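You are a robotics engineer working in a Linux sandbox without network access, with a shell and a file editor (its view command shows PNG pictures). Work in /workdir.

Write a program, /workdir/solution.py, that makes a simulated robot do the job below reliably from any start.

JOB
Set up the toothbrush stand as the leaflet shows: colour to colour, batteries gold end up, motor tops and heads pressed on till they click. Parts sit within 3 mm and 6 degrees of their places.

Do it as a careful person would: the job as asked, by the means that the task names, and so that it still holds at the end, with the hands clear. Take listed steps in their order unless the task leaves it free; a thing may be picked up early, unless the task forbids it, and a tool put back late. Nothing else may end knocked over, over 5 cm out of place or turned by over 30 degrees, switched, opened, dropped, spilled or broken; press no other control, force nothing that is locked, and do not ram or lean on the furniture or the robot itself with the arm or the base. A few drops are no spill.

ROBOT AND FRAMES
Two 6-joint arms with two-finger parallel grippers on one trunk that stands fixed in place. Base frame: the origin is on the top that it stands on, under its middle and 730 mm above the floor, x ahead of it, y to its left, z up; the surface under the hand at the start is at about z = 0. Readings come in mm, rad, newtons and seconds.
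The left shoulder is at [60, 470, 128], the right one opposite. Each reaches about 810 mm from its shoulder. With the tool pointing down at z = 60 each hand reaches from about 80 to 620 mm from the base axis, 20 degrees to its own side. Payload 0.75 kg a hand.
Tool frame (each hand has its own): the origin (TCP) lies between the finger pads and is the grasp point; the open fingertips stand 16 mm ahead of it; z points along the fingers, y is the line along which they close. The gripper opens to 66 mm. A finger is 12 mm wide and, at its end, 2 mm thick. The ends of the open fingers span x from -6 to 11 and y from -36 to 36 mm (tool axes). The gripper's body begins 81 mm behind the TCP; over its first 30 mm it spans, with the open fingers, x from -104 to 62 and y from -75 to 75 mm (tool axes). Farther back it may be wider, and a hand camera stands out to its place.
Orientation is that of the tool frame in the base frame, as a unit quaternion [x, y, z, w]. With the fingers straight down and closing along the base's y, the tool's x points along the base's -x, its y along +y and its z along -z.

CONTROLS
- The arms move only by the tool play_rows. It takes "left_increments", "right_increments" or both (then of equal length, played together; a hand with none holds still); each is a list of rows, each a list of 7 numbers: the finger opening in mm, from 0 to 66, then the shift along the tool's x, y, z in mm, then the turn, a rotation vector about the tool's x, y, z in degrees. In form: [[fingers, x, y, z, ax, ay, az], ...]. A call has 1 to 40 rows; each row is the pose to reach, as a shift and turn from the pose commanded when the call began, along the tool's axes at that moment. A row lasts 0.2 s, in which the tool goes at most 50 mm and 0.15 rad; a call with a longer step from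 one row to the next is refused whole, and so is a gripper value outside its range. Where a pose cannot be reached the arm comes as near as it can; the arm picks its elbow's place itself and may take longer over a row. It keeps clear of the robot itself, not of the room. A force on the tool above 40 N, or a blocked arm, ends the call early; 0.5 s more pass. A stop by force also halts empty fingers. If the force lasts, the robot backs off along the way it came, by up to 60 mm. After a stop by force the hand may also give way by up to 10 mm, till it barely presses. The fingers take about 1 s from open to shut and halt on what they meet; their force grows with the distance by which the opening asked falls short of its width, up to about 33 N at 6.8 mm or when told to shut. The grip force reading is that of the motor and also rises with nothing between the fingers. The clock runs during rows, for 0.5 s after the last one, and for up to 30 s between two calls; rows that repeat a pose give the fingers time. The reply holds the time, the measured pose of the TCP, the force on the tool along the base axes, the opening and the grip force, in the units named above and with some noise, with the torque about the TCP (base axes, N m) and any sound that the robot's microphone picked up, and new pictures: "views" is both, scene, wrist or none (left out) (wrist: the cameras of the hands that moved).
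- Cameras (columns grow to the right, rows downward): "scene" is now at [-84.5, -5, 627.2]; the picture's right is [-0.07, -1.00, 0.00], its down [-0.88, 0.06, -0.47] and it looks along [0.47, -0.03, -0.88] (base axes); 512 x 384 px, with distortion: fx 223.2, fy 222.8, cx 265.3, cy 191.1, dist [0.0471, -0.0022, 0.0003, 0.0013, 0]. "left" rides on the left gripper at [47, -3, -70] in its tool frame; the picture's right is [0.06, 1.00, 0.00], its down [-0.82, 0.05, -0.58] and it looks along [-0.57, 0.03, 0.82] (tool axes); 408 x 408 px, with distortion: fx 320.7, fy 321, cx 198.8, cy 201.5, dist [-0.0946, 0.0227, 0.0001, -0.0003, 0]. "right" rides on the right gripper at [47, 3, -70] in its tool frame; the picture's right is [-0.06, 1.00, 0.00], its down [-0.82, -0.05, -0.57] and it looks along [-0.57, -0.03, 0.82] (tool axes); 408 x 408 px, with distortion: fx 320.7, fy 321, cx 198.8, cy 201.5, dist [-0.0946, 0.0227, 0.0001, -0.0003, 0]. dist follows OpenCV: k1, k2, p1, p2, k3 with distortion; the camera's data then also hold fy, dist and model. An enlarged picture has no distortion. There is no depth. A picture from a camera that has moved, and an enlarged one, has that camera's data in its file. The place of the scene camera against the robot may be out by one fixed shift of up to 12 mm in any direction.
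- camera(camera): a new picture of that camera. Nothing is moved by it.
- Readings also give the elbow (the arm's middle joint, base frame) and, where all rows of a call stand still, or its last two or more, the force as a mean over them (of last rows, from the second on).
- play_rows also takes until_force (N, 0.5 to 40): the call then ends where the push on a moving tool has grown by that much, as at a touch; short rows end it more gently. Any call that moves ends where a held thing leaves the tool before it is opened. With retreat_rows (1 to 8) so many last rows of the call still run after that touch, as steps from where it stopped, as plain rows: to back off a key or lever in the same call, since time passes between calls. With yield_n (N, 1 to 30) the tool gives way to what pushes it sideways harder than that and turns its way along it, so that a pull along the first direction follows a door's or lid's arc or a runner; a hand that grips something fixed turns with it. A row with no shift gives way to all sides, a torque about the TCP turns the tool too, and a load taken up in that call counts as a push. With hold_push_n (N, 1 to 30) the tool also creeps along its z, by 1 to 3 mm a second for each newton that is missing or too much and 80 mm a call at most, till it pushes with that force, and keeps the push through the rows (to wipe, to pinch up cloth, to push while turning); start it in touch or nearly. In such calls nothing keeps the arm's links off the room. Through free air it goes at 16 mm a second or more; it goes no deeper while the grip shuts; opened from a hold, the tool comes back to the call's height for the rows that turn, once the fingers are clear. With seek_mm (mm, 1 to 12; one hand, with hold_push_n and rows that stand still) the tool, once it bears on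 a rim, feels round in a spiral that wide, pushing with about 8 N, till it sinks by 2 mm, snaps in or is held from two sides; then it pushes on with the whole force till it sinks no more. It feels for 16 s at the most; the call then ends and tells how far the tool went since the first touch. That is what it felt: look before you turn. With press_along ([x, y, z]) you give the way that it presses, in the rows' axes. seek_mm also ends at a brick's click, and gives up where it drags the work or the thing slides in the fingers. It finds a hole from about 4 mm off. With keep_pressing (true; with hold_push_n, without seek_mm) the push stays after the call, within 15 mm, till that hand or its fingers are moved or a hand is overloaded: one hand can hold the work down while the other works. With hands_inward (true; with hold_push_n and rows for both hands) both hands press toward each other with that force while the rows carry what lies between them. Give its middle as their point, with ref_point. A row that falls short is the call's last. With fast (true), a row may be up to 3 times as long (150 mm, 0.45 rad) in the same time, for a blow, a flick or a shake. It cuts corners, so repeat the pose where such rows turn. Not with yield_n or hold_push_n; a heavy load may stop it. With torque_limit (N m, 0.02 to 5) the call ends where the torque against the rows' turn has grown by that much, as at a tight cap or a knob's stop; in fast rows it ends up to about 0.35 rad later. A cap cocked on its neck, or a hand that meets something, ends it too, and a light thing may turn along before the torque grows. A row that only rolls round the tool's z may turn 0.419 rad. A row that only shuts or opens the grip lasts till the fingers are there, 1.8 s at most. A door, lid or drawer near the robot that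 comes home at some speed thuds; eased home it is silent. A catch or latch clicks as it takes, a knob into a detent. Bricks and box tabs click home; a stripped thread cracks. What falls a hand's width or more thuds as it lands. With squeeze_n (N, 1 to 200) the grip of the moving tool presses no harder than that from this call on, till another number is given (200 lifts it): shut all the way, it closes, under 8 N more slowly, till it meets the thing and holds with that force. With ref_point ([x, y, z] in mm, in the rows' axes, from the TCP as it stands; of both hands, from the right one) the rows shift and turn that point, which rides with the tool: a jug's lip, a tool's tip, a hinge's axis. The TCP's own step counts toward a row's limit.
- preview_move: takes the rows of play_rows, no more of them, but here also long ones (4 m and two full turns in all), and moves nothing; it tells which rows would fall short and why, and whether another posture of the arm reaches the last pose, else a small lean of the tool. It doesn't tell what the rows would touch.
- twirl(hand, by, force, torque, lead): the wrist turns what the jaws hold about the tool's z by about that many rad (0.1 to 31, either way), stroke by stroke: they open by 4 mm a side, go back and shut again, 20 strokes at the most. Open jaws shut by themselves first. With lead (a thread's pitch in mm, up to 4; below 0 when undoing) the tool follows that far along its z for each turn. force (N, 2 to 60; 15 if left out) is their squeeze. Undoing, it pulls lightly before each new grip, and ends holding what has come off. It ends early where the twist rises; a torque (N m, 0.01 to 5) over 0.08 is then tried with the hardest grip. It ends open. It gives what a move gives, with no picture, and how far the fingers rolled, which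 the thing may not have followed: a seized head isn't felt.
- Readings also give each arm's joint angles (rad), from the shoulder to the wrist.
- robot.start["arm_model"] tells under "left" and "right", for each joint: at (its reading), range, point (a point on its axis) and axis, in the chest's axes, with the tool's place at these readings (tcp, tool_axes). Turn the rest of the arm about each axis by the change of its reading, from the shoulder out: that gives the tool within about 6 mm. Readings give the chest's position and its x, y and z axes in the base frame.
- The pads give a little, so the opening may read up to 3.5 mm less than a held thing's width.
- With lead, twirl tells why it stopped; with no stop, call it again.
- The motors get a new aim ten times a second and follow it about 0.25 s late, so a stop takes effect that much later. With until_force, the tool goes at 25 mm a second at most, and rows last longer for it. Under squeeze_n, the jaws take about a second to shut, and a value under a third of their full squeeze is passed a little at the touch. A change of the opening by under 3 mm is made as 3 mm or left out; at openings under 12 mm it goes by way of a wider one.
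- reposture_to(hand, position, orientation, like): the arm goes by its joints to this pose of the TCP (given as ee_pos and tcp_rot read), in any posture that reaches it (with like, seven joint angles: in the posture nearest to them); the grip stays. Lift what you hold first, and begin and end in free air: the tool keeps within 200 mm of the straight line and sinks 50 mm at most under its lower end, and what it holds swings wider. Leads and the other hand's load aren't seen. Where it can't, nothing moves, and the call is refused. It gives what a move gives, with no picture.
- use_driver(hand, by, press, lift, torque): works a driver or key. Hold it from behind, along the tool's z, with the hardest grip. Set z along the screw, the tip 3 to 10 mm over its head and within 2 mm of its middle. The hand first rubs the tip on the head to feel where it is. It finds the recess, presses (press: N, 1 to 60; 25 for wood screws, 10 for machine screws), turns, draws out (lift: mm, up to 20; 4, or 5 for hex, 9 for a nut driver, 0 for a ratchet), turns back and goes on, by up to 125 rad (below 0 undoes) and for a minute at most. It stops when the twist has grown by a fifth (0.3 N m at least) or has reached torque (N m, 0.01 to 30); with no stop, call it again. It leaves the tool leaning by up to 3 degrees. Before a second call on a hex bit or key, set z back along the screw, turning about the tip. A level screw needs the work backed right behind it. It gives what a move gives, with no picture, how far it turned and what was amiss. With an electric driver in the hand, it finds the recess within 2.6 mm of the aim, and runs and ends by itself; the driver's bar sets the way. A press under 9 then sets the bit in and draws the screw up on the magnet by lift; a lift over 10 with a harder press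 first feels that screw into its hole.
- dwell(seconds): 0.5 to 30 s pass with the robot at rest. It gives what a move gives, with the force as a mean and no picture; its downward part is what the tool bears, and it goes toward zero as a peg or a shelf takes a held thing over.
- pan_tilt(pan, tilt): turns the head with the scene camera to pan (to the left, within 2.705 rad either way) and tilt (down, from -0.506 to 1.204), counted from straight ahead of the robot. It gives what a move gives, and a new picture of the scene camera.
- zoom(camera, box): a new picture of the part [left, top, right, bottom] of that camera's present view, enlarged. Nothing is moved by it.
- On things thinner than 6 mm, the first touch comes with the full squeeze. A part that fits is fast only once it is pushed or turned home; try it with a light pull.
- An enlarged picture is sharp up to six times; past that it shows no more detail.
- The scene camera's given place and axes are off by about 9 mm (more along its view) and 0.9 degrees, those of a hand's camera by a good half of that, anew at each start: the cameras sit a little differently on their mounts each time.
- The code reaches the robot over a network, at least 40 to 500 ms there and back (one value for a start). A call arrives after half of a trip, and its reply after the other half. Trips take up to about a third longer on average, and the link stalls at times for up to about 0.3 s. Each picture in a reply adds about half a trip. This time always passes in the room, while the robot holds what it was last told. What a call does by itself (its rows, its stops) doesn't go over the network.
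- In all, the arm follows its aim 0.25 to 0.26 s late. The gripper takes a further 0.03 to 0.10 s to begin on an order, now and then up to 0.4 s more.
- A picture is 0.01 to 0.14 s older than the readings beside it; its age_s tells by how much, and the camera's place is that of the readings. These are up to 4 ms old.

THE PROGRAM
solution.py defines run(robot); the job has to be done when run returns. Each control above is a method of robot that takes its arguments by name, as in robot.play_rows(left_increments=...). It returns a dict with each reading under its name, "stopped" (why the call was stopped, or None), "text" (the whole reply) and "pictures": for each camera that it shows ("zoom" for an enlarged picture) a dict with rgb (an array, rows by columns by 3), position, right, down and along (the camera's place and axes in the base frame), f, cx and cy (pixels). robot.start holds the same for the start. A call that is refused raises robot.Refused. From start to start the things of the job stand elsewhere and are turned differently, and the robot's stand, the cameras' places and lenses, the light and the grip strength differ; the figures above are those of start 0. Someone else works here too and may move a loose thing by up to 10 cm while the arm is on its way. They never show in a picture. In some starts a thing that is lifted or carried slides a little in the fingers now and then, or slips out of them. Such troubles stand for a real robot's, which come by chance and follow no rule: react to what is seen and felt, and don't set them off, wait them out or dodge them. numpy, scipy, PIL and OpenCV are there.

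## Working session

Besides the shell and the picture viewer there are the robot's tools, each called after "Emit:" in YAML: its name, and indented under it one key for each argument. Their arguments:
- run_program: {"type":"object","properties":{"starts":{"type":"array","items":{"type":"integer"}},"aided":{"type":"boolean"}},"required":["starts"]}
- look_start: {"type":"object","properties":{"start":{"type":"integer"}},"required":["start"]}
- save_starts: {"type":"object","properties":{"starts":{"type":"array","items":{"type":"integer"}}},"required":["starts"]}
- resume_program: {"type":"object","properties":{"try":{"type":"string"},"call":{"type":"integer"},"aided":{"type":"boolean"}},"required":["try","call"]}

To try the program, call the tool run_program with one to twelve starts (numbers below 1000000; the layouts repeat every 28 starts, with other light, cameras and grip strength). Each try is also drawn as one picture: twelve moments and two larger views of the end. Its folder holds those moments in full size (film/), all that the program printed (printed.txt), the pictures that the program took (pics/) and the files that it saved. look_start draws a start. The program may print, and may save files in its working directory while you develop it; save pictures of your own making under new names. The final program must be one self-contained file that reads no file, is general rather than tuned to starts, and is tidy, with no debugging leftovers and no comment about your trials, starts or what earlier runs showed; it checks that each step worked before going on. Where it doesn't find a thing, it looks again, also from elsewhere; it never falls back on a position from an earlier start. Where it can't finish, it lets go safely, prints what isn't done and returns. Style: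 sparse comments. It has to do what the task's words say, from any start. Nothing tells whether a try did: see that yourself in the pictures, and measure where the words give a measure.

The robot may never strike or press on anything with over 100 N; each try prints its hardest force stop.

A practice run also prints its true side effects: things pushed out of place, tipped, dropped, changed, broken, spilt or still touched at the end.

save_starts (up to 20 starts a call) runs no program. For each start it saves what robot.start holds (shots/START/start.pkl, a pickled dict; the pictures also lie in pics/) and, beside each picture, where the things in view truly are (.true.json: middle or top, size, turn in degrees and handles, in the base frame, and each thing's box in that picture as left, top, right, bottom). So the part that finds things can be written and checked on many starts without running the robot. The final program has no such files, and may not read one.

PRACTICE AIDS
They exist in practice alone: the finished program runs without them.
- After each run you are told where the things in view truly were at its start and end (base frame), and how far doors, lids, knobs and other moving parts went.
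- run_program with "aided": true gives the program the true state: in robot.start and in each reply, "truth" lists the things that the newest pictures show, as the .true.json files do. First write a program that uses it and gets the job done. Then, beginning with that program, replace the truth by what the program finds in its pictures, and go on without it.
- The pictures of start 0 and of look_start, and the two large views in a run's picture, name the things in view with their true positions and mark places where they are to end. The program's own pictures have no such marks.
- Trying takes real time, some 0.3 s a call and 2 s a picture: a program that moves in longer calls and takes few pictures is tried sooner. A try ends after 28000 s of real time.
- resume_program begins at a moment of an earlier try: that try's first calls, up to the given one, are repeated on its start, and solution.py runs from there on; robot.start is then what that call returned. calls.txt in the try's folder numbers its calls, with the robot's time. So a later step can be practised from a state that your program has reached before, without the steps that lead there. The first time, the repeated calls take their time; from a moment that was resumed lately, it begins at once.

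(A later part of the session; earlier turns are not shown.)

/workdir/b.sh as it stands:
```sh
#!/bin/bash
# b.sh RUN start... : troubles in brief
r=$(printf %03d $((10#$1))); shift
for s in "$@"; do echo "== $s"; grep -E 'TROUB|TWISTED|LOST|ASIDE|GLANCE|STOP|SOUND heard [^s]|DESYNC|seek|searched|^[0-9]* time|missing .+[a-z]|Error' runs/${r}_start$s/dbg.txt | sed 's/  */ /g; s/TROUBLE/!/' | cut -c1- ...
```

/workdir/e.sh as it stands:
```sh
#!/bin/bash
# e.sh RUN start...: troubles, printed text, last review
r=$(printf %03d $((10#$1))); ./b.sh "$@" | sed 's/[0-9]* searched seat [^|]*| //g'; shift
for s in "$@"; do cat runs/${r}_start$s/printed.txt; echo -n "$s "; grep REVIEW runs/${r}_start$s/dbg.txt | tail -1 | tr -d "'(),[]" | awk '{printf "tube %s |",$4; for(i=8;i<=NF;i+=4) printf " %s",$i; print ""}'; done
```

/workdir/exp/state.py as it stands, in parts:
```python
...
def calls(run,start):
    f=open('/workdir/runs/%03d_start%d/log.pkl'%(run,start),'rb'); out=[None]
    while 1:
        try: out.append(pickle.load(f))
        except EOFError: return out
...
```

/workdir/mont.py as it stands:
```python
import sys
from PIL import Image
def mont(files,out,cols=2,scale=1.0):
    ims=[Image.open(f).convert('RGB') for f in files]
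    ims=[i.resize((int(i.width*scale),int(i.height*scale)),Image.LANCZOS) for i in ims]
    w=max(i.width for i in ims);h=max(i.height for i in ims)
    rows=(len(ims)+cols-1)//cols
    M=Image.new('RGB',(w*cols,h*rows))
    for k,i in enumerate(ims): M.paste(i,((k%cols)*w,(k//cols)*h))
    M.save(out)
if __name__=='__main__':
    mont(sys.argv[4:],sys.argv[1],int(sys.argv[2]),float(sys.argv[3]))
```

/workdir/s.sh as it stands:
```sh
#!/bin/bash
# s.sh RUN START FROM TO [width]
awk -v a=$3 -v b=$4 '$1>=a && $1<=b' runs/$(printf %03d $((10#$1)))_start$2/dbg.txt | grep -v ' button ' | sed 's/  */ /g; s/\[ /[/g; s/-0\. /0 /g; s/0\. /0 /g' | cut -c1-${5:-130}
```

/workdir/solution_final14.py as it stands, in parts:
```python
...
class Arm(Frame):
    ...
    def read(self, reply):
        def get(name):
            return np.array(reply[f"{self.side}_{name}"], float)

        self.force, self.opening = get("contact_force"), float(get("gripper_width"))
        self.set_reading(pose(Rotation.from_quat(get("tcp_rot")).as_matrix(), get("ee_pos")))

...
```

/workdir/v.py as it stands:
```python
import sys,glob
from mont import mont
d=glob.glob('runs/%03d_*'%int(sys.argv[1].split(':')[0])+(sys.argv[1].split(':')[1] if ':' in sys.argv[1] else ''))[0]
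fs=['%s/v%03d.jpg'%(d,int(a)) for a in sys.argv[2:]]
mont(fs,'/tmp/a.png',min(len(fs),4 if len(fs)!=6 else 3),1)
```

Emit:
run_program:
  starts: [78,134,162,77,79,52]

```text
start 78: the program ran to its end; ended at 1266 s after 752 calls; force stops 0; side effects: none; picture: runs/052_start78/film.png
truly, at the start (base frame, mm): red brush handle middle [279.0, 307.0, 47.0], turned -90.0 degrees; black brush battery middle [280.0, 402.0, 33.0], turned -148.0 degrees; yellow brush handle middle [352.0, 412.0, 47.0], turned -65.0 degrees; black brush battery middle [325.0, 330.0, 33.0], turned 76.0 degrees; green brush handle middle [318.0, 249.0, 47.0], turned 0.0 degrees; black brush battery middle [208.0, 473.0, 7.0], turned 0.0 degrees; blue brush handle middle [280.0, 441.0, 47.0], turned 171.0 degrees; black brush battery middle [409.0, 364.0, 25.0], turned -36.0 degrees; orange rinse beaker middle [387.0, 275.0, 46.0], turned 153.0 degrees; teal toothpaste tube middle [389.0, -144.0, 63.0], turned -113.0 degrees; red motor top middle [311.0, -111.0, 21.0], turned -47.0 degrees; red brush head middle [213.0, -261.0, 41.0], turned -90.0 degrees; yellow motor top middle [327.0, -261.0, 21.0], turned 52.0 degrees; yellow brush head middle [213.0, -207.0, 41.0], turned -90.0 degrees; green motor top middle [370.0, -78.0, 21.0], turned 83.0 degrees; green brush head middle [213.0, -153.0, 41.0], turned -90.0 degrees
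truly, at the end (base frame, mm): red brush handle middle [241.0, 161.0, 55.0], turned -91.0 degrees; black brush battery middle [241.0, 160.0, 83.0], turned -165.0 degrees; yellow brush handle middle [241.0, 107.0, 55.0], turned -90.0 degrees; black brush battery middle [241.0, 53.0, 83.0], turned 45.0 degrees; green brush handle middle [241.0, 53.0, 55.0], turned -91.0 degrees; blue brush handle middle [241.0, -1.0, 55.0], turned -90.0 degrees; black brush battery middle [241.0, 107.0, 83.0], turned -43.0 degrees; orange rinse beaker middle [303.0, 133.0, 54.0], turned 139.0 degrees; teal toothpaste tube middle [303.0, 27.0, 71.0], turned -90.0 degrees; red motor top middle [241.0, 161.0, 124.0], turned -86.0 degrees; red brush head middle [239.0, 161.0, 171.0], turned -88.0 degrees; yellow motor top middle [241.0, 107.0, 124.0], turned -152.0 degrees; yellow brush head middle [239.0, 107.0, 171.0], turned -91.0 degrees; green motor top middle [241.0, 53.0, 124.0], turned -9.0 degrees; green brush head middle [239.0, 53.0, 171.0], turned -91.0 degrees; blue motor top middle [241.0, -1.0, 124.0], turned 23.0 degrees

start 134: the program ran to its end; ended at 1219 s after 755 calls; force stops 1, the hardest at 40 N; side effects: none; picture: runs/052_start134/film.png
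truly, at the start (base frame, mm): red brush handle middle [279.0, 307.0, 47.0], turned -90.0 degrees; black brush battery middle [280.0, 402.0, 33.0], turned -148.0 degrees; yellow brush handle middle [352.0, 412.0, 47.0], turned -65.0 degrees; black brush battery middle [325.0, 330.0, 33.0], turned 76.0 degrees; green brush handle middle [318.0, 249.0, 47.0], turned 0.0 degrees; black brush battery middle [208.0, 473.0, 7.0], turned 0.0 degrees; blue brush handle middle [280.0, 441.0, 47.0], turned 171.0 degrees; black brush battery middle [409.0, 364.0, 25.0], turned -36.0 degrees; orange rinse beaker middle [387.0, 275.0, 46.0], turned 153.0 degrees; teal toothpaste tube middle [389.0, -144.0, 63.0], turned -113.0 degrees; red motor top middle [311.0, -111.0, 21.0], turned -47.0 degrees; red brush head middle [213.0, -261.0, 41.0], turned -90.0 degrees; yellow motor top middle [327.0, -261.0, 21.0], turned 52.0 degrees; yellow brush head middle [213.0, -207.0, 41.0], turned -90.0 degrees; green motor top middle [370.0, -78.0, 21.0], turned 83.0 degrees; green brush head middle [213.0, -153.0, 41.0], turned -90.0 degrees
truly, at the end (base frame, mm): red brush handle middle [241.0, 161.0, 55.0], turned -89.0 degrees; black brush battery middle [241.0, 54.0, 83.0], turned -68.0 degrees; yellow brush handle middle [241.0, 107.0, 55.0], turned -89.0 degrees; black brush battery middle [241.0, 108.0, 83.0], turned 67.0 degrees; green brush handle middle [241.0, 53.0, 55.0], turned -90.0 degrees; blue brush handle middle [241.0, -1.0, 55.0], turned -89.0 degrees; black brush battery middle [241.0, 161.0, 83.0], turned -46.0 degrees; orange rinse beaker middle [303.0, 134.0, 54.0], turned 149.0 degrees; teal toothpaste tube middle [304.0, 27.0, 71.0], turned -92.0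 degrees; red motor top middle [241.0, 161.0, 124.0], turned -125.0 degrees; red brush head middle [239.0, 160.0, 171.0], turned -90.0 degrees; yellow motor top middle [241.0, 107.0, 124.0], turned -149.0 degrees; yellow brush head middle [239.0, 107.0, 171.0], turned -90.0 degrees; green motor top middle [241.0, 53.0, 124.0], turned 120.0 degrees; green brush head middle [239.0, 53.0, 171.0], turned -91.0 degrees; blue motor top middle [241.0, -1.0, 124.0], turned 6.0 degrees

start 162: the program ran to its end; ended at 1260 s after 788 calls; force stops 0; side effects: none; picture: runs/052_start162/film.png
truly, at the start (base frame, mm): red brush handle middle [279.0, 307.0, 47.0], turned -90.0 degrees; black brush battery middle [281.0, 402.0, 33.0], turned -148.0 degrees; yellow brush handle middle [353.0, 412.0, 47.0], turned -65.0 degrees; black brush battery middle [325.0, 330.0, 33.0], turned 76.0 degrees; green brush handle middle [318.0, 249.0, 47.0], turned 0.0 degrees; black brush battery middle [208.0, 473.0, 7.0], turned 0.0 degrees; blue brush handle middle [280.0, 441.0, 47.0], turned 171.0 degrees; black brush battery middle [409.0, 364.0, 25.0], turned -36.0 degrees; orange rinse beaker middle [387.0, 275.0, 46.0], turned 153.0 degrees; teal toothpaste tube middle [389.0, -144.0, 63.0], turned -113.0 degrees; red motor top middle [311.0, -111.0, 21.0], turned -47.0 degrees; red brush head middle [213.0, -261.0, 41.0], turned -90.0 degrees; yellow motor top middle [327.0, -261.0, 21.0], turned 52.0 degrees; yellow brush head middle [213.0, -207.0, 41.0], turned -90.0 degrees; green motor top middle [370.0, -78.0, 21.0], turned 83.0 degrees; green brush head middle [213.0, -153.0, 41.0], turned -90.0 degrees
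truly, at the end (base frame, mm): red brush handle middle [241.0, 161.0, 55.0], turned -92.0 degrees; black brush battery middle [241.0, 53.0, 83.0], turned -165.0 degrees; yellow brush handle middle [241.0, 107.0, 55.0], turned -91.0 degrees; black brush battery middle [241.0, 107.0, 83.0], turned 71.0 degrees; green brush handle middle [241.0, 53.0, 55.0], turned -90.0 degrees; blue brush handle middle [241.0, -1.0, 55.0], turned -91.0 degrees; black brush battery middle [241.0, 161.0, 83.0], turned -48.0 degrees; orange rinse beaker middle [303.0, 134.0, 54.0], turned 147.0 degrees; teal toothpaste tube middle [302.0, 26.0, 71.0], turned -89.0 degrees; red motor top middle [241.0, 161.0, 124.0], turned -97.0 degrees; red brush head middle [239.0, 161.0, 171.0], turned -89.0 degrees; yellow motor top middle [241.0, 107.0, 124.0], turned -140.0 degrees; yellow brush head middle [239.0, 107.0, 171.0], turned -88.0 degrees; green motor top middle [241.0, 53.0, 124.0], turned -28.0 degrees; green brush head middle [240.0, 53.0, 171.0], turned -90.0 degrees; blue motor top middle [241.0, -1.0, 124.0], turned 9.0 degrees

start 77: the program ran to its end; ended at 1486 s after 787 calls; force stops 0; side effects: none; picture: runs/052_start77/film.png
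truly, at the start (base frame, mm): red brush handle middle [276.0, 202.0, 47.0], turned -87.0 degrees; black brush battery middle [272.0, 265.0, 33.0], turned -28.0 degrees; yellow brush handle middle [330.0, 316.0, 47.0], turned -139.0 degrees; black brush battery middle [248.0, 298.0, 33.0], turned 169.0 degrees; green brush handle middle [379.0, 310.0, 47.0], turned 115.0 degrees; black brush battery middle [232.0, 224.0, 33.0], turned 99.0 degrees; blue brush handle middle [219.0, 390.0, 13.0], turned 6.0 degrees; black brush battery middle [328.0, 154.0, 33.0], turned -180.0 degrees; orange rinse beaker middle [362.0, 235.0, 46.0], turned -107.0 degrees; teal toothpaste tube middle [372.0, -236.0, 63.0], turned -116.0 degrees; red motor top middle [287.0, -183.0, 21.0], turned 103.0 degrees; red brush head middle [205.0, -354.0, 41.0], turned -90.0 degrees; yellow motor top middle [414.0, -134.0, 13.0], turned 57.0 degrees; yellow brush head middle [204.0, -300.0, 41.0], turned -90.0 degrees; green motor top middle [358.0, -333.0, 21.0], turned 48.0 degrees; green brush head middle [204.0, -246.0, 41.0], turned -90.0 degrees
truly, at the end (base frame, mm): red brush handle middle [241.0, 61.0, 55.0], turned -89.0 degrees; black brush battery middle [241.0, 8.0, 83.0], turned -27.0 degrees; yellow brush handle middle [241.0, 8.0, 55.0], turned -91.0 degrees; green brush handle middle [241.0, -47.0, 55.0], turned -91.0 degrees; blue brush handle middle [241.0, -101.0, 55.0], turned -89.0 degrees; black brush battery middle [241.0, 61.0, 83.0], turned 165.0 degrees; orange rinse beaker middle [303.0, 34.0, 54.0], turned -119.0 degrees; teal toothpaste tube middle [302.0, -74.0, 71.0], turned -90.0 degrees; red motor top middle [241.0, 61.0, 124.0], turned -158.0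 degrees; red brush head middle [240.0, 61.0, 171.0], turned -89.0 degrees; yellow motor top middle [241.0, 8.0, 124.0], turned -110.0 degrees; yellow brush head middle [240.0, 7.0, 171.0], turned -90.0 degrees; green motor top middle [241.0, -47.0, 124.0], turned -55.0 degrees; green brush head middle [239.0, -47.0, 171.0], turned -92.0 degrees; blue motor top middle [241.0, -101.0, 124.0], turned 25.0 degrees; blue brush head middle [239.0, -101.0, 171.0], turned -90.0 degrees

start 79: the program ran to its end; ended at 1255 s after 801 calls; force stops 0; side effects: none; picture: runs/052_start79/film.png
truly, at the start (base frame, mm): red brush handle middle [340.0, 401.0, 47.0], turned -87.0 degrees; black brush battery middle [358.0, 450.0, 33.0], turned -130.0 degrees; yellow brush handle middle [299.0, 589.0, 13.0], turned -179.0 degrees; black brush battery middle [391.0, 432.0, 33.0], turned 27.0 degrees; green brush handle middle [235.0, 605.0, 13.0], turned 3.0 degrees; black brush battery middle [390.0, 464.0, 33.0], turned 48.0 degrees; blue brush handle middle [388.0, 544.0, 47.0], turned -86.0 degrees; black brush battery middle [239.0, 351.0, 33.0], turned 58.0 degrees; orange rinse beaker middle [423.0, 352.0, 46.0], turned -49.0 degrees; teal toothpaste tube middle [444.0, 4.0, 63.0], turned -68.0 degrees; red motor top middle [359.0, -164.0, 21.0], turned -1.0 degrees; red brush head middle [263.0, -161.0, 41.0], turned -90.0 degrees; yellow motor top middle [428.0, -119.0, 21.0], turned 30.0 degrees; yellow brush head middle [263.0, -107.0, 41.0], turned -90.0 degrees; green motor top middle [248.0, 65.0, 13.0], turned 72.0 degrees; green brush head middle [263.0, -53.0, 41.0], turned -90.0 degrees
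truly, at the end (base frame, mm): red brush handle middle [291.0, 261.0, 55.0], turned -88.0 degrees; black brush battery middle [291.0, 207.0, 83.0], turned -125.0 degrees; yellow brush handle middle [291.0, 207.0, 55.0], turned -90.0 degrees; black brush battery middle [291.0, 152.0, 83.0], turned 31.0 degrees; green brush handle middle [291.0, 153.0, 55.0], turned -91.0 degrees; black brush battery middle [292.0, 99.0, 83.0], turned 50.0 degrees; blue brush handle middle [291.0, 99.0, 55.0], turned -90.0 degrees; black brush battery middle [291.0, 261.0, 83.0], turned 55.0 degrees; orange rinse beaker middle [353.0, 234.0, 54.0], turned -44.0 degrees; teal toothpaste tube middle [354.0, 126.0, 71.0], turned -92.0 degrees; red motor top middle [291.0, 261.0, 124.0], turned -49.0 degrees; red brush head middle [289.0, 261.0, 171.0], turned -89.0 degrees; yellow motor top middle [291.0, 207.0, 124.0], turned -99.0 degrees; yellow brush head middle [290.0, 207.0, 171.0], turned -90.0 degrees; green motor top middle [291.0, 153.0, 124.0], turned 89.0 degrees; green brush head middle [290.0, 153.0, 171.0], turned -90.0 degrees

start 52: the program ran to its end; ended at 1563 s after 871 calls; force stops 0; side effects: none; picture: runs/052_start52/film.png
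truly, at the start (base frame, mm): red brush handle middle [262.0, 448.0, 47.0], turned 160.0 degrees; black brush battery middle [276.0, 489.0, 33.0], turned -84.0 degrees; yellow brush handle middle [276.0, 545.0, 47.0], turned -167.0 degrees; black brush battery middle [301.0, 455.0, 33.0], turned -27.0 degrees; green brush handle middle [254.0, 364.0, 47.0], turned 153.0 degrees; black brush battery middle [215.0, 417.0, 33.0], turned -89.0 degrees; blue brush handle middle [352.0, 477.0, 47.0], turned 4.0 degrees; black brush battery middle [215.0, 341.0, 33.0], turned -18.0 degrees; orange rinse beaker middle [328.0, 383.0, 46.0], turned 106.0 degrees; teal toothpaste tube middle [345.0, -166.0, 63.0], turned -5.0 degrees; red motor top middle [464.0, -170.0, 13.0], turned 157.0 degrees; red brush head middle [213.0, -161.0, 41.0], turned -90.0 degrees; yellow motor top middle [386.0, 19.0, 21.0], turned -3.0 degrees; yellow brush head middle [213.0, -107.0, 41.0], turned -90.0 degrees; green motor top middle [153.0, -47.0, 13.0], turned -143.0 degrees; green brush head middle [213.0, -53.0, 41.0], turned -90.0 degrees
truly, at the end (base frame, mm): red brush handle middle [242.0, 260.0, 55.0], turned -90.0 degrees; black brush battery middle [240.0, 151.0, 83.0], turned -85.0 degrees; yellow brush handle middle [241.0, 206.0, 55.0], turned -92.0 degrees; black brush battery middle [241.0, 205.0, 83.0], turned -33.0 degrees; green brush handle middle [241.0, 151.0, 55.0], turned -91.0 degrees; blue brush handle middle [240.0, 97.0, 55.0], turned -89.0 degrees; orange rinse beaker middle [303.0, 231.0, 54.0], turned 104.0 degrees; teal toothpaste tube middle [302.0, 124.0, 71.0], turned -90.0 degrees; red motor top middle [242.0, 260.0, 124.0], turned 45.0 degrees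; red brush head middle [240.0, 259.0, 171.0], turned -88.0 degrees; yellow motor top middle [241.0, 206.0, 124.0], turned -177.0 degrees; yellow brush head middle [240.0, 206.0, 171.0], turned -92.0 degrees; green motor top middle [241.0, 151.0, 124.0], turned -108.0 degrees; green brush head middle [239.0, 151.0, 172.0], turned -89.0 degrees; blue motor top middle [240.0, 97.0, 124.0], turned -15.0 degrees; blue brush head middle [238.0, 97.0, 171.0], turned -91.0 degrees
```

```bash
cd /workdir; ./e.sh 52 78 134 162 77 79 52 | cut -c1-500; ./s.sh 52 134 0 2000 220 | grep -n -B14 -A6 "STOPPED" | cut -d- -f2- | head -60
```

```text
== 78
20 survey 1 missing ['battery'] | 214 searched True 69 | 223 STOPPED stopped in row 4 (left hand): the held thing left the tool; the commanded pose | 223 ! stopped in row 4 (left hand): the held thing left the tool; the commanded pose is no | 242 LOST battery | 752 time 1174 | 
== 134
20 survey 1 missing ['battery', 'battery'] | 191 STOPPED stopped in row 4 (left hand): the force on the tool passed its limit at 40 N ( | 191 ! stopped in row 4 (left hand): the force on the tool passed its limit at 40 N (the re | 262 searched True 80 | 272 ! missed the battery | 755 time 1161 | 
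== 162
20 survey 1 missing ['battery'] | 93 ! the tube is not home | 513 TWISTED tube [-3.8] [0.5] | 526 TWISTED green handle [15.] [0.3] | 787 TWISTED red handle [1.1 4.2] [-2.4 0.4] | 788 time 1181 | 
== 77
393 GLANCE yellow top 131 | 393 ! the yellow top has been moved | 410 LOST yellow top | 414 searched True 135 | (+1) 787 time 1296 | 
== 79
(+1) 801 time 1224 | 
== 52
20 survey 1 missing ['battery'] | 58 ! the tube has moved | (+2) 215 GLANCE yellow top 57 | 215 ! the yellow top has been moved | 232 LOST yellow top | 648 TWISTED tube [-20.2] [0.8] | 871 time 1327 | 
78 tube -0.7 | -1.2 -1.6 -1.4 -0.4 2.5 -1.1 -1.8 -0.4
134 tube -2.2 | 0.0 0.2 -0.5 1.2 1.0 -0.2 -1.6 0.7
162 tube 1.2 | 1.1 -0.6 0.4 -1.0 4.2 2.3 -0.1 -1.8
77 tube 0.5 | 1.2 -2.2 -0.8 1.8 1.5 -0.7 -2.0 -0.6
79 tube -2.5 | 1.4 -0.9 -1.0 -0.9 2.4 0.7 -0.3 0.1
52 tube 1.1 | 0.5 -1.4 -0.4 1.8 2.2 -1.1 1.6 0.3
176 hover [0.2 1. 41.6 0 -0.2 0 ]
177 entered [-0.2 0.2 28.3 0.1 -0.2 0.1] [1.2 -0.9 4.2]
178 down [0.1 -0.1 1.9 -0.1 0.2 0 ] [0.9 -1.4 3.2]
181 v58 True d [-0.3 -0.1 -2. -1.1 -0.3 0 ] cam 0.8 n6 
181 SET battery [0.7 0.4 1.1 0 ] False
181 ===== battery 273s
183 v59 True d [2.6 -1.6 1.6 0 -0.1 -0.4] cam 2.8 n1 
183 HEMMED IN battery
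183 plan battery cost 3.6 left tilt 130 at 21 room 3.3
183 hover at 45
187 v60 None d [0 0 0 0 0 0.] cam 0.0 n0 
187 HEMMED IN battery
187 plan battery cost 3.6 left tilt 129 at 20 room 3.6
187 hover at 45
156:191 STOPPED stopped in row 4 (left hand): the force on the tool passed its limit at 40 N (the readings are from after the stop); the commanded pose is now the measured one
191 TROUBLE stopped in row 4 (left hand): the force on the tool passed its limit at 40 N (the readings are from after the stop); the commanded pose is now the measured one
210 survey 61 missing []
210 ===== battery 304s
210 plan battery cost 3.2 left tilt 0 at 42 room 20.0
210 hover at 45
214 v62 True d [0.4 -0.6 -2.3 -0.5 -0.5 0 ] cam 1.9 n1 
```

```bash
cd /workdir; ./s.sh 52 134 181 192 200; ./s.sh 52 134 255 330 200 | grep -v "hover at"; echo; ./s.sh 52 78 205 300 200 | grep -v "hover at"; python3 - <<'E'
exec(open('exp/state.py').read())
c=calls(52,134)
for n in range(186,193):
    x=c[n]
    print(n, [type(v) for v in x] if isinstance(x,(tuple,list)) else x.keys())
    break
E
sed -n 184,194p runs/052_start134/calls.txt | cut -c1-300
```

```text
181 v58 True d [-0.3 -0.1 -2. -1.1 -0.3 0 ] cam 0.8 n6 
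181 SET battery [0.7 0.4 1.1 0 ] False
181 ===== battery 273s
183 v59 True d [2.6 -1.6 1.6 0 -0.1 -0.4] cam 2.8 n1 
183 HEMMED IN battery
183 plan battery cost 3.6 left tilt 130 at 21 room 3.3
183 hover at 45
187 v60 None d [0 0 0 0 0 0.] cam 0.0 n0 
187 HEMMED IN battery
187 plan battery cost 3.6 left tilt 129 at 20 room 3.6
187 hover at 45
191 STOPPED stopped in row 4 (left hand): the force on the tool passed its limit at 40 N (the readings are from after the stop); the commanded pose is now the measured one
191 TROUBLE stopped in row 4 (left hand): the force on the tool passed its limit at 40 N (the readings are from after the stop); the commanded pose is now the measured one
255 v77 True d [-0.9 0 -2.3 -0.2 -0.2 0 ] cam 0.6 n6 
255 SET battery [0.3 -0.5 0.9 0 ] False
255 ===== battery 368s
258 v78 True d [0.5 0.1 -2. -0.5 -0.2 -0.2] cam 1.1 n1 
258 HEMMED IN battery
258 plan battery cost 5.5 left tilt 125 at 23 room 2.7
262 v79 None d [0 0 0 0 0 0.] cam 0.0 n0 
262 searched True 80
262 HEMMED IN battery
262 plan battery cost 2.8 left tilt 125 at 10 room 4.3
264 v81 True d [-3.1 1.3 -2.3 2.3 2.3 -1.5] cam 1.9 n1 
264 HEMMED IN battery
264 plan battery cost 1.7 left tilt 134 at 13 room 5.3
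266 v82 True d [-3. 1.3 -2.8 0.8 0.9 -0.8] cam 2.2 n1 
268 v83 True d [-1.3 0.9 -0.5 0.6 0.8 -0.4] cam 0.5 n1 
270 v84 True d [0.1 0.2 0.2 0 0 0 ] cam 0.2 n1 
270 at grasp [-0.1 0 -0.3 0.4 0.1 0.1]
271 closed 0.0 want 14.0
272 TROUBLE missed the battery
290 survey 85 missing []
290 ===== battery 406s
292 v86 True d [0.3 0.2 0.2 -0.1 0.5 0 ] cam 0.7 n1 
292 HEMMED IN battery
292 plan battery cost 5.9 left tilt -129 at 14 room 3.1
296 v87 True d [-2.2 -0.5 -3.9 0.9 1.2 -0.6] cam 4.7 n1 
296 HEMMED IN battery
296 plan battery cost 5.6 left tilt -129 at 17 room 3.0
298 v88 True d [2.6 1.2 4. 0.3 -3.1 0.2] cam 1.8 n1 
300 v89 True d [1.7 -0.5 2.4 0.2 0.2 0.3] cam 2.0 n1 
301 at grasp [-0.4 -0.1 0 -1.8 1.6 -1.5]
302 closed 12.7 want 14.0
304 v90 True d [0.8 -0.5 -1.1 1.2 2.6 0 ] cam 0.0 n1 
306 v91 True d [0 0 0 0.2 0.1 0 ] cam 0.0 n1 
308 v92 True d [-0.1 0.1 -0.1 0.1 0.1 0 ] cam 0.0 n1 
308 hover [-0.6 0 6.6 -0.1 -0.3 0.2]
309 entered [0 -0.6 -2.5 0 0 0.1] [-3.1 2.8 1.7]
312 v93 True d [0.5 -0.6 0.4 -1.2 -1.3 0.1] cam 2.0 n1 
312 ===== battery 429s
314 v94 True d [0.3 -0.6 -2.7 0.3 0.4 0 ] cam 1.1 n1 
314 plan battery cost 8.6 left tilt 50 at 46 room 5.1
318 v95 True d [0.7 0.3 -0.1 0.3 0.3 -0.7] cam 1.5 n5 
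318 plan battery cost 9.0 left tilt 50 at 46 room 4.2
320 v96 True d [0.1 -0.7 -1.3 0.2 0.3 0.3] cam 1.6 n5 
322 v97 True d [0.1 -0.3 -0.6 0.2 0.1 0.1] cam 0.8 n5 
322 at grasp [-0.7 -0.2 -0.5 0.3 0.2 0 ]
323 closed 12.7 want 14.0
325 v98 True d [-0.4 0.1 -0.3 0.9 1.3 0 ] cam 1.0 n3 
325 goes to 0 [244.6 -2.4 58. ] left 4.5
327 v99 True d [0.3 0 -0.1 0 -0.6 0 ] cam 2.8 n11 
329 v100 True d [-0.4 -0.1 -0.1 -0.1 0.6 0 ] cam 0.3 n7 
329 hover [1. 0.2 42.1 0 0.8 0 ]
330 entered [-0.2 -0.3 28.1 0 0.3 0 ] [1.1 -1.6 3.6]

206 v65 True d [0.2 0.5 -0.9 -0.7 -1. 0 ] cam 0.2 n8 
206 SET battery [0.3 0 1.5 0 ] False
206 ===== battery 292s
208 v66 True d [1.6 1.1 -1.6 0.1 -0.8 -0.4] cam 2.4 n1 
208 HEMMED IN battery
208 plan battery cost 3.8 left tilt 131 at 19 room 3.6
212 v67 True d [12. -3.2 -5.2 -2. -9.1 -0.1] cam 0.4 n1 
212 HEMMED IN battery
212 plan battery cost 0.7 left tilt 108 at 24 room 8.4
214 v68 None d [0 0 0 0 0 0.] cam 0.0 n0 
214 searched True 69
214 HEMMED IN battery
214 plan battery cost 2.1 left tilt 135 at 22 room 5.1
216 v70 True d [10.3 -3.7 -6.8 -0.7 -9.3 -0.1] cam 0.3 n1 
218 v71 True d [-2. -0.4 2.9 1.2 7.1 0 ] cam 0.1 n1 
221 v72 True d [-1.2 0.5 -0.4 0.1 -0.8 -0.3] cam 1.6 n1 
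222 at grasp [-0.1 -0.6 0.5 0.2 0.5 0.1]
223 STOPPED stopped in row 4 (left hand): the held thing left the tool; the commanded pose is now the measured one
223 TROUBLE stopped in row 4 (left hand): the held thing left the tool; the commanded pose is now the measured one
242 LOST battery
242 survey 73 missing []
242 ===== battery 333s
242 plan battery cost 3.2 left tilt 0 at 42 room 20.0
246 v74 True d [-0.5 -0.2 -0.2 -0.1 0.1 0 ] cam 0.3 n1 
246 plan battery cost 3.2 left tilt 0 at 42 room 20.0
248 v75 True d [-0.3 0.1 0.6 0.1 0.1 0 ] cam 0.6 n1 
250 v76 True d [-0.1 -0.2 0.3 0.1 0.1 0 ] cam 0.3 n1 
250 at grasp [-0.3 -0.4 -0.6 0.1 0.1 0 ]
251 closed 12.7 want 14.0
253 v77 True d [-0.2 0.7 0.4 0.5 0.7 0 ] cam 0.0 n1 
253 goes to 0 [242. 51.8 57.5] left 0.0
255 v78 True d [0.1 -0.1 0 -0.2 0 0 ] cam 1.3 n9 
257 v79 True d [0 0 0.1 0 0 0 ] cam 0.3 n7 GONE beaker 
257 hover [1.1 -0.6 42.6 0 -0.4 -0.3]
258 entered [-0.9 0.1 28.7 0.3 -0.1 0 ] [-0.4 -2.3 4.4]
259 down [-0.7 0.8 1.3 0.2 0.1 0.1] [-0.3 -1.9 4. ]
262 v80 True d [0 -0.8 -1.3 0.1 0.2 -0.1] cam 0.5 n9 
262 SET battery [0.8 -0.3 0.4 0 ] False
262 ===== battery 363s
264 v81 True d [-14.3 -16.3 14.7 0.7 0.3 -1. ] cam 3.7 n1 
264 HEMMED IN battery
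264 plan battery cost 6.1 left tilt -126 at 8 room 2.7
269 v82 True d [0.5 -1.3 3.4 0.1 -1.5 -0.1] cam 3.7 n1 
269 HEMMED IN battery
269 plan battery cost 6.2 left tilt -127 at 9 room 2.6
271 v83 True d [-0.3 0.2 -0.5 0.7 0 -0.4] cam 0.8 n1 
273 v84 True d [-0.6 -0.1 -0.3 0.3 -0.1 -0.2] cam 0.6 n1 
273 at grasp [-0.2 0.4 0.5 0 -0.6 -0.2]
274 closed 12.5 want 14.0
276 v85 True d [0.5 -0.2 1. 2.4 1.4 0 ] cam 0.0 n1 
278 v86 True d [0.1 -0.1 0.5 0.2 -0.1 0 ] cam 0.0 n1 
280 v87 True d [0 0 0.2 0.1 0 0 ] cam 0.0 n1 
280 hover [-2.4 0.1 9.6 -0.1 -0.2 -0.3]
282 v88 True d [0 0 0.2 0 0 0 ] cam 0.0 n1 
282 hover [-1.6 -0.1 7.3 0 -0.3 -0.3]
283 entered [0.2 0.3 -1.3 -0.1 -0.1 -0.1] [-4.2 7.7 2.7]
286 v89 True d [-1.7 -0.8 -0.2 -0.8 0 -0.1] cam 0.6 n1 
286 ===== battery 393s
288 v90 True d [-0.8 0.4 -1.4 0.4 -0.1 -0.1] cam 0.3 n1 
288 plan battery cost 8.8 left tilt 50 at 46 room 5.3
292 v91 True d [-1.4 -0.1 0.6 0.3 -0.2 -0.3] cam 1.5 n5 
292 plan battery cost 9.5 left tilt 50 at 46 room 3.9
294 v92 True d [-0.3 -0.5 -0.7 0.1 0 0.2] cam 1.1 n4 
296 v93 True d [-0.1 0 -0.2 0.1 0 0.2] cam 0.7 n5 
296 at grasp [0.9 -0.2 0.5 0.1 0.1 -0.1]
297 closed 12.7 want 14.0
299 v94 True d [-0.1 1.1 0.1 2. 0.2 0 ] cam 0.9 n4 
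299 goes to 0 [242.9 -3.1 58.4] left 4.5
186 [<class 'str'>, <class 'dict'>, <class 'dict'>]
184 307.8 s play_rows
185 308.0 s zoom
186 308.1 s zoom
187 308.4 s zoom
188 311.4 s play_rows
189 313.0 s play_rows
190 314.7 s play_rows
191 316.1 s play_rows
192 317.0 s reposture_to
193 318.8 s play_rows
194 320.5 s play_rows
```

```bash
cd /workdir; python3 v.py 52:134 59 60 80 81 52:78 69 70 71 72 73
```

```text
Traceback (most recent call last):
  File "/workdir/v.py", line 4, in <module>
    fs=['%s/v%03d.jpg'%(d,int(a)) for a in sys.argv[2:]]
                          ~~~^^^
ValueError: invalid literal for int() with base 10: '52:78'
```

View /tmp/a.png

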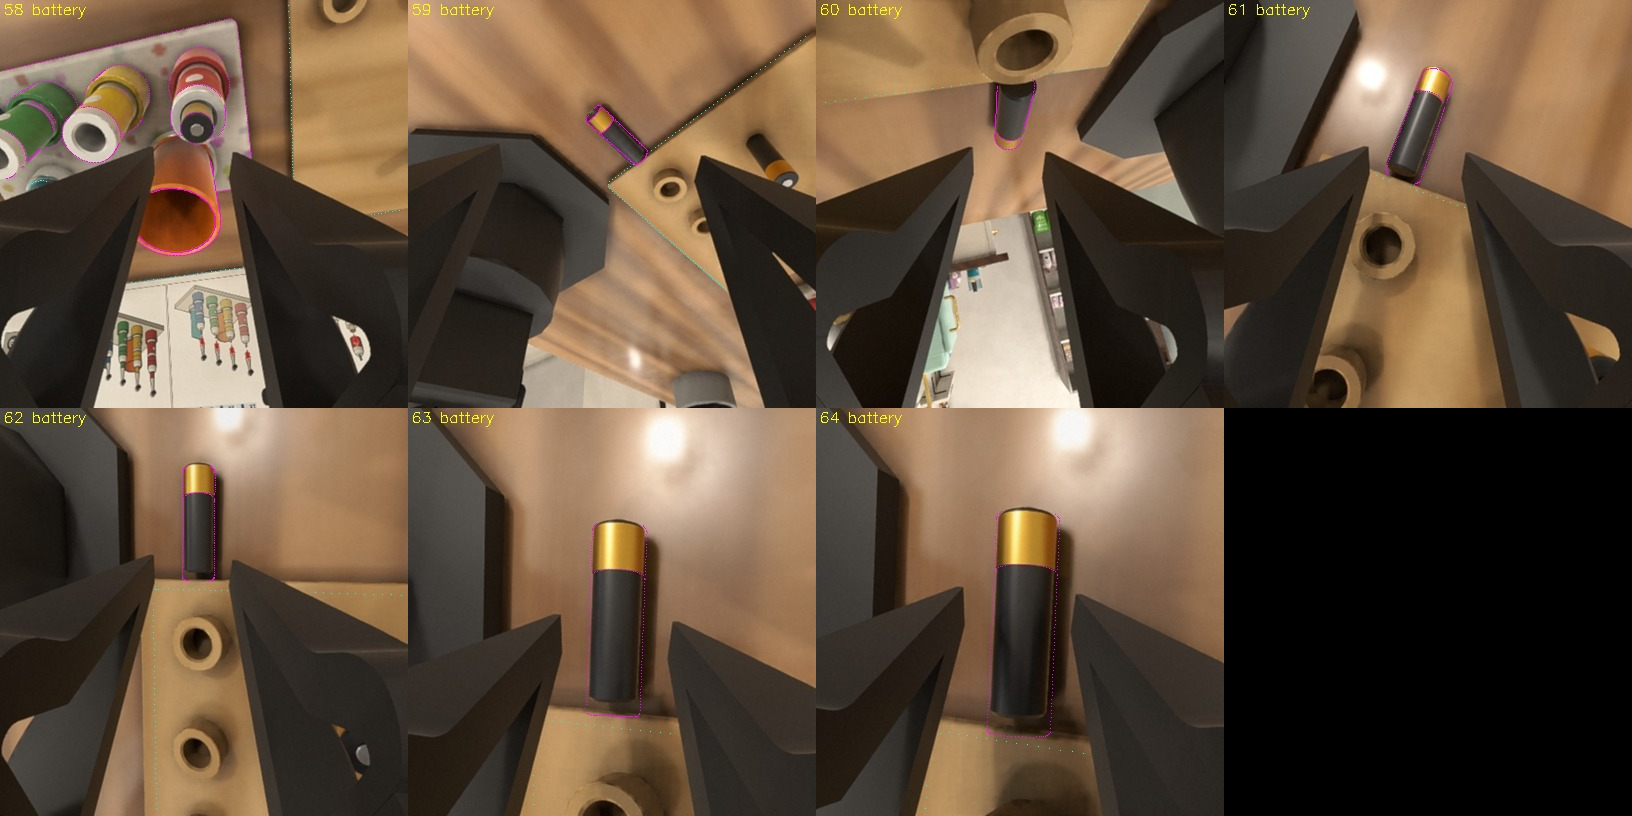

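```bash
cd /workdir; python3 v.py 52:134 59 60 80 81 82 83 84 87; python3 - <<'E'
exec(open('exp/state.py').read())
c=calls(52,134)
for n in range(184,194):
    name,args,r=c[n]
    if name=='zoom': continue
    rows=args.get('left_increments')
    print(n,name,len(rows) if rows else '', np.round(rows[-1],1) if rows else '', 'pos',np.round(r['left_ee_pos'],1),'F',np.round(r['left_contact_force'],1),'M',np.round(r['left_moment'],2),'q',np.round(np.degrees(r['left_joint angles'])))
E
```

```text
184 play_rows 19 [ 32.  -68.   59.1  89.7  16.3  40.4 -61. ] pos [228.1 427.3  45.1] F [2.2 0.7 3.1] M [ 0.05  0.16 -0.01] q [ 40.   2.   0. 138. -23.  77. -15.]
188 play_rows 5 [32.   1.2 -2.  26.2  0.  -0.9  0.5] pos [227.9 448.   34.4] F [ 1.5  5.8 30.5] M [-0.97 -1.31  0.46] q [ 37.   2.   0. 142. -26.  72. -13.]
189 play_rows 5 [32.  -2.  -4.3  1.  -0.   0.1  1.6] pos [222.6 452.   33.3] F [-0.7  7.8 31.7] M [-0.88 -1.68  0.52] q [ 37.   2.   0. 142. -26.  72. -13.]
190 play_rows 5 [32.  -7.2  3.1 -5.4 -0.3 -1.2  0.2] pos [223.9 449.1  32.9] F [-8.1 16.1 34.8] M [-0.87 -1.82  0.63] q [ 37.   2.   0. 142. -26.  72. -13.]
191 play_rows 4 [32.   2.5 -6.2  5.7  0.6  0.9  1.1] pos [220.2 451.6  32.5] F [-0.5  0.2  0.7] M [-0.23 -0.19  0.06] q [ 37.   2.   0. 143. -26.  72. -13.]
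192 reposture_to   pos [219.3 451.1  31.8] F [ 1.   4.3 12.4] M [-0.31 -0.72  0.3 ] q [ 37.   2.   0. 143. -25.  72. -13.]
193 play_rows 6 [ 32.   28.3   6.  -38.8  -0.7  -0.7  -0.2] pos [217.6 447.   73.3] F [-0.5  0.6 -5.6] M [-0.08 -0.16 -0.01] q [ 38.  -6.   0. 140. -24.  82. -19.]
```

View /tmp/a.png

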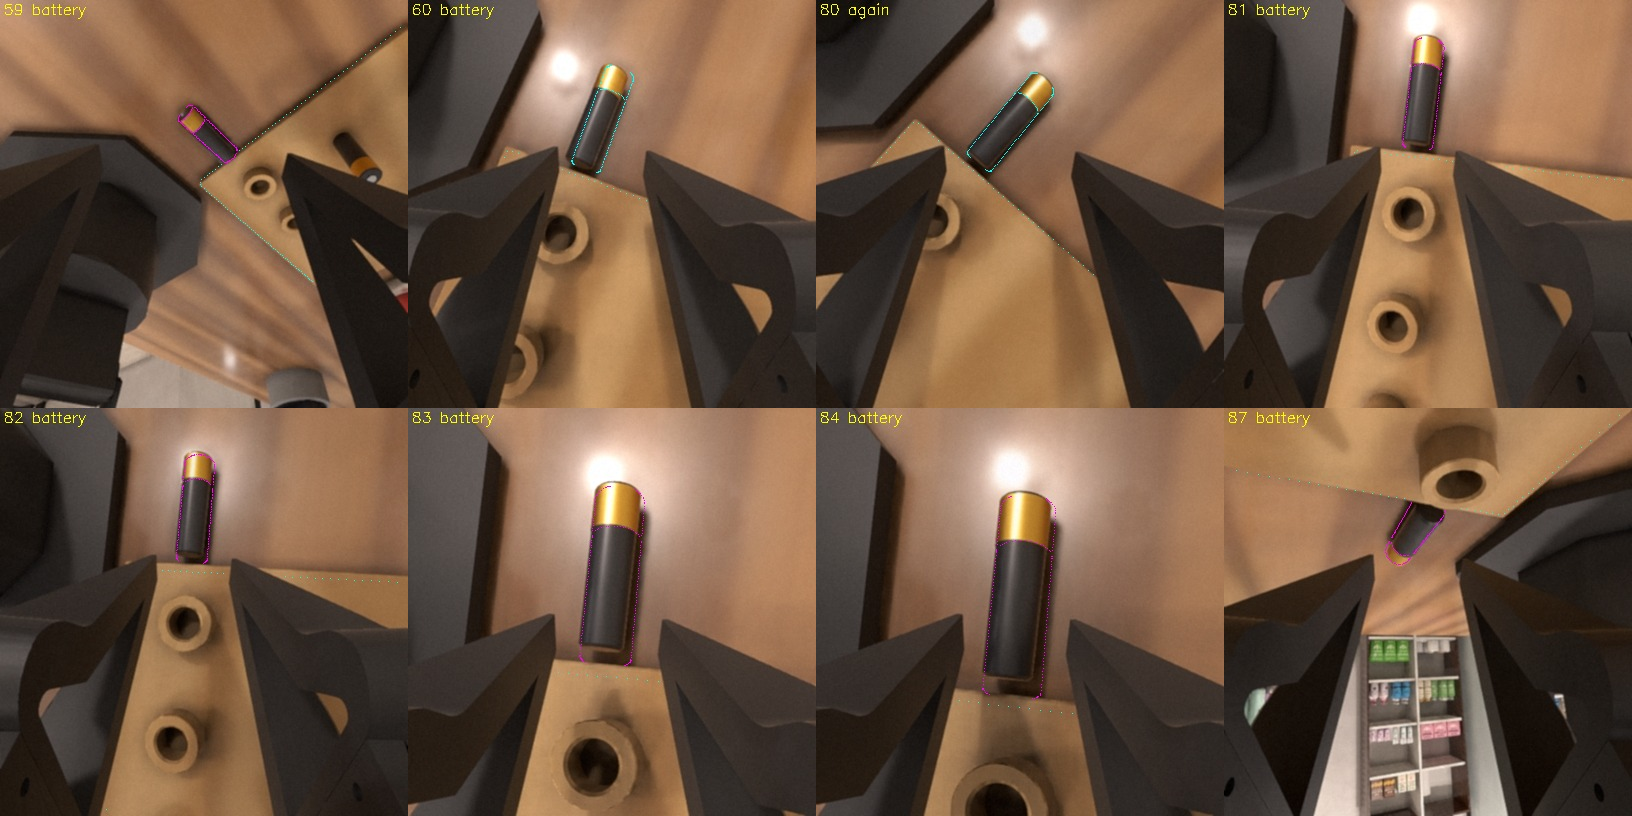

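```bash
cd /workdir; sed -n '/def settle/,/^class Head/p' src/07_hand.py; grep -n "force" src/05_arm.py; sed -n '/def fuse/,$p' src/04_belief.py | head -30; python3 - <<'E'
exec(open('exp/state.py').read())
import re
big=[];alls=[]
for d in sorted(glob.glob('runs/05[12]_start*')+glob.glob('runs/049_start*')+glob.glob('runs/04[34]_start*')):
    run,start=map(int,re.findall(r'\d+',d)); c=calls(run,start)
    L=[l.split() for l in open(d+'/dbg.txt') if l[0].isdigit()]
    hov=None
    for l in L:
        if l[1:3]==['hover','at']: hov=int(l[0])
        if hov and (l[1:3]==['at','grasp'] or l[1]=='TROUBLE'):
            F=[np.linalg.norm(c[n][2][s+'_contact_force']) for n in range(hov+1,int(l[0])+1) if n<len(c) and c[n][0]=='play_rows' and 'left_contact_force' in c[n][2] for s in('left','right') if s+'_increments' in c[n][1]]
            if F:
                alls.append(max(F))
                if max(F)>15: big.append((d[5:],int(l[0]),l[1],np.round(F).astype(int).tolist()))
            hov=None
print(len(alls),np.percentile(alls,[50,90,99]))
for b in big: print(*b)
E
```

```text
    def settle(self, T, within):
        """Goes to a pose and corrects what is left, but does not push on against what stops it."""
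        stalls = 0
        for _ in range(6):
            before, (far, turned) = self.pose(), self.error(T)
            if far < within and turned < within * DEG or stalls == 2:
                return
            self.drive(self.line(T), 0.3)
            stalls += self.error(before)[0] < max(0.7, far / 4)

    def set_grip(self, opening, **options):
        if self.aim is None:
            self.resync()
        return self.play(np.array([self.resting_aim()] * 4), [self.grip] + [opening] * 3, **options)

    def view(self, at=None, zoom=1.0):
        """A picture from the hand's camera, enlarged about a point of the base frame."""
        f, centre = self.lens
        size = np.array(self.robot.start["pictures"][self.side]["rgb"].shape[1::-1])
        half = size / zoom / 2
        if at is not None:
            seen = point(inverse(self.camera.pose()), at)
            centre = centre + f * seen[:2] / max(seen[2], 1)
        centre = np.clip(centre, half, size - half)
        window = np.r_[centre - half, centre + half].tolist()
        picture = self.call("zoom", camera=self.side, box=window)["pictures"]["zoom"]
        self.set_reading(seen_from(picture) @ inverse(self.eye))
        return View(self.camera, picture["rgb"], picture["f"], (picture["cx"], picture["cy"]))


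class Head(Frame):
6:STRETCHED = 0.62  # with a straighter elbow than this, the force readings are of no use
92:        self.force, self.opening = get("contact_force"), float(get("gripper_width"))
    def fuse(self, a, b, measured, H, y, noise):
        """Takes in that b lies at `measured` from a, give or take a step with H @ step = y."""
        total = np.zeros(len(self.P))
        for _ in range(3):
            now = inverse(a.pose()) @ b.pose()
            C = H @ adjoint(inverse(measured) @ now) @ self.slopes(a, b)
            gain = np.linalg.solve(C @ self.P @ C.T + noise, C @ self.P).T
            new = gain @ (y - H @ difference(measured, now) + C @ total)
            for node in self.frames:
                node.correct((new - total)[node.slot])
            total = new
        self.P -= gain @ (C @ self.P)
        self.P = (self.P + self.P.T) / 2


class Frame:
    """A pose that is fixed to a parent frame; its error is a twist in the parent's axes."""

    def __init__(self, belief, parent=None, local=np.eye(4), sigma=np.zeros(6)):
        self.belief, self.parent, self.local = belief, parent, local
        self.slot = belief.add(self, np.zeros(6))
        self.loosen(sigma)

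    def pose(self):
        return self.parent.pose() @ self.local if self.parent else self.local

    def jacobian(self):
        J = self.parent.jacobian() if self.parent else np.zeros((6, len(self.belief.P)))
        J[:, self.slot] += adjoint(self.parent.pose()) if self.parent else np.eye(6)
        return J
882 [ 5.51 14.04 20.48]
043_start75 463 at [18, 10, 6, 16, 15, 6]
043_start75 522 at [3, 6, 7, 13, 13, 16]
043_start75 645 at [16, 16, 4, 12, 13, 10, 6]
043_start75 855 TROUBLE [15]
043_start75 1080 TROUBLE [21]
043_start75 1100 TROUBLE [16]
043_start75 1120 TROUBLE [21]
043_start86 192 at [4, 16, 3]
043_start87 531 at [16, 8, 6, 2]
044_start75 394 at [19, 9]
044_start86 186 at [3, 4, 10, 12, 17, 18]
044_start86 526 at [15, 3]
044_start88 417 at [15, 14, 8, 18]
044_start88 599 at [14, 14, 13, 17, 17, 6]
044_start88 651 at [17, 17, 6, 14, 5, 6, 11]
044_start90 313 at [14, 11, 5, 7, 8, 13, 15, 16, 17]
044_start90 349 at [10, 12, 15, 14, 12, 12, 13, 14, 14, 17]
044_start90 375 at [18, 16]
044_start90 543 at [16, 18, 13, 19]
044_start91 154 at [18, 7, 15, 5, 17, 5]
044_start91 332 at [16, 17, 15, 15]
049_start48 252 TROUBLE [15]
049_start48 337 at [5, 4, 11, 18, 17, 18, 13, 13]
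049_start48 902 at [17, 3, 18, 11]
049_start50 217 TROUBLE [4, 18, 17, 11]
049_start50 324 at [6, 6, 15]
049_start50 429 at [3, 6, 3, 16]
049_start50 579 at [18, 20]
049_start51 58 at [13, 16]
049_start51 344 at [16, 15, 15]
049_start51 443 at [10, 21, 7, 4, 4, 18]
049_start51 665 at [8, 12, 2, 3, 18, 5]
049_start53 294 at [17, 15]
049_start53 319 at [17, 4]
049_start53 633 at [15, 15]
051_start104 110 at [16, 16]
051_start104 580 at [16, 17, 19]
051_start106 244 at [4, 5, 5, 11, 16, 21]
051_start106 295 at [13, 11, 7, 10, 15, 14, 11]
051_start106 405 at [5, 17, 5, 12, 18, 6, 19]
051_start106 566 at [18, 19]
051_start22 208 at [6, 5, 22, 27, 5, 6, 4, 6, 7]
051_start22 308 at [5, 5, 8, 8, 13, 10, 10, 23]
051_start22 468 at [14, 15, 14, 15]
051_start22 593 at [18, 4, 19]
051_start22 660 at [14, 5, 15]
051_start48 83 at [16, 4, 3, 16, 5, 9]
051_start48 608 at [17, 12, 12, 18]
051_start76 77 at [15, 4, 4]
051_start76 117 at [17, 17, 3, 14, 13, 15, 10, 15]
051_start76 508 at [15, 13, 16, 15]
051_start76 715 at [19, 16, 6]
051_start78 787 at [15, 9]
051_start78 931 at [15, 12, 1]
052_start134 191 TROUBLE [31, 33, 39, 1]
052_start134 595 at [15, 4]
052_start134 613 at [19, 20, 9, 21, 12]
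052_start162 340 at [12, 10, 12, 12, 11, 14, 16, 16]
052_start162 626 at [19, 7, 20, 20]
052_start52 744 at [3, 17]
052_start52 788 at [14, 15, 16]
052_start78 599 at [17, 19, 19]
052_start79 64 at [16, 5, 3, 12, 16]
052_start79 362 at [15, 15, 14, 13]
052_start79 676 at [17, 15, 7, 4, 21, 6, 6]
052_start79 729 at [13, 14, 5, 13, 12, 5, 13, 15, 13, 15, 5, 10]
```

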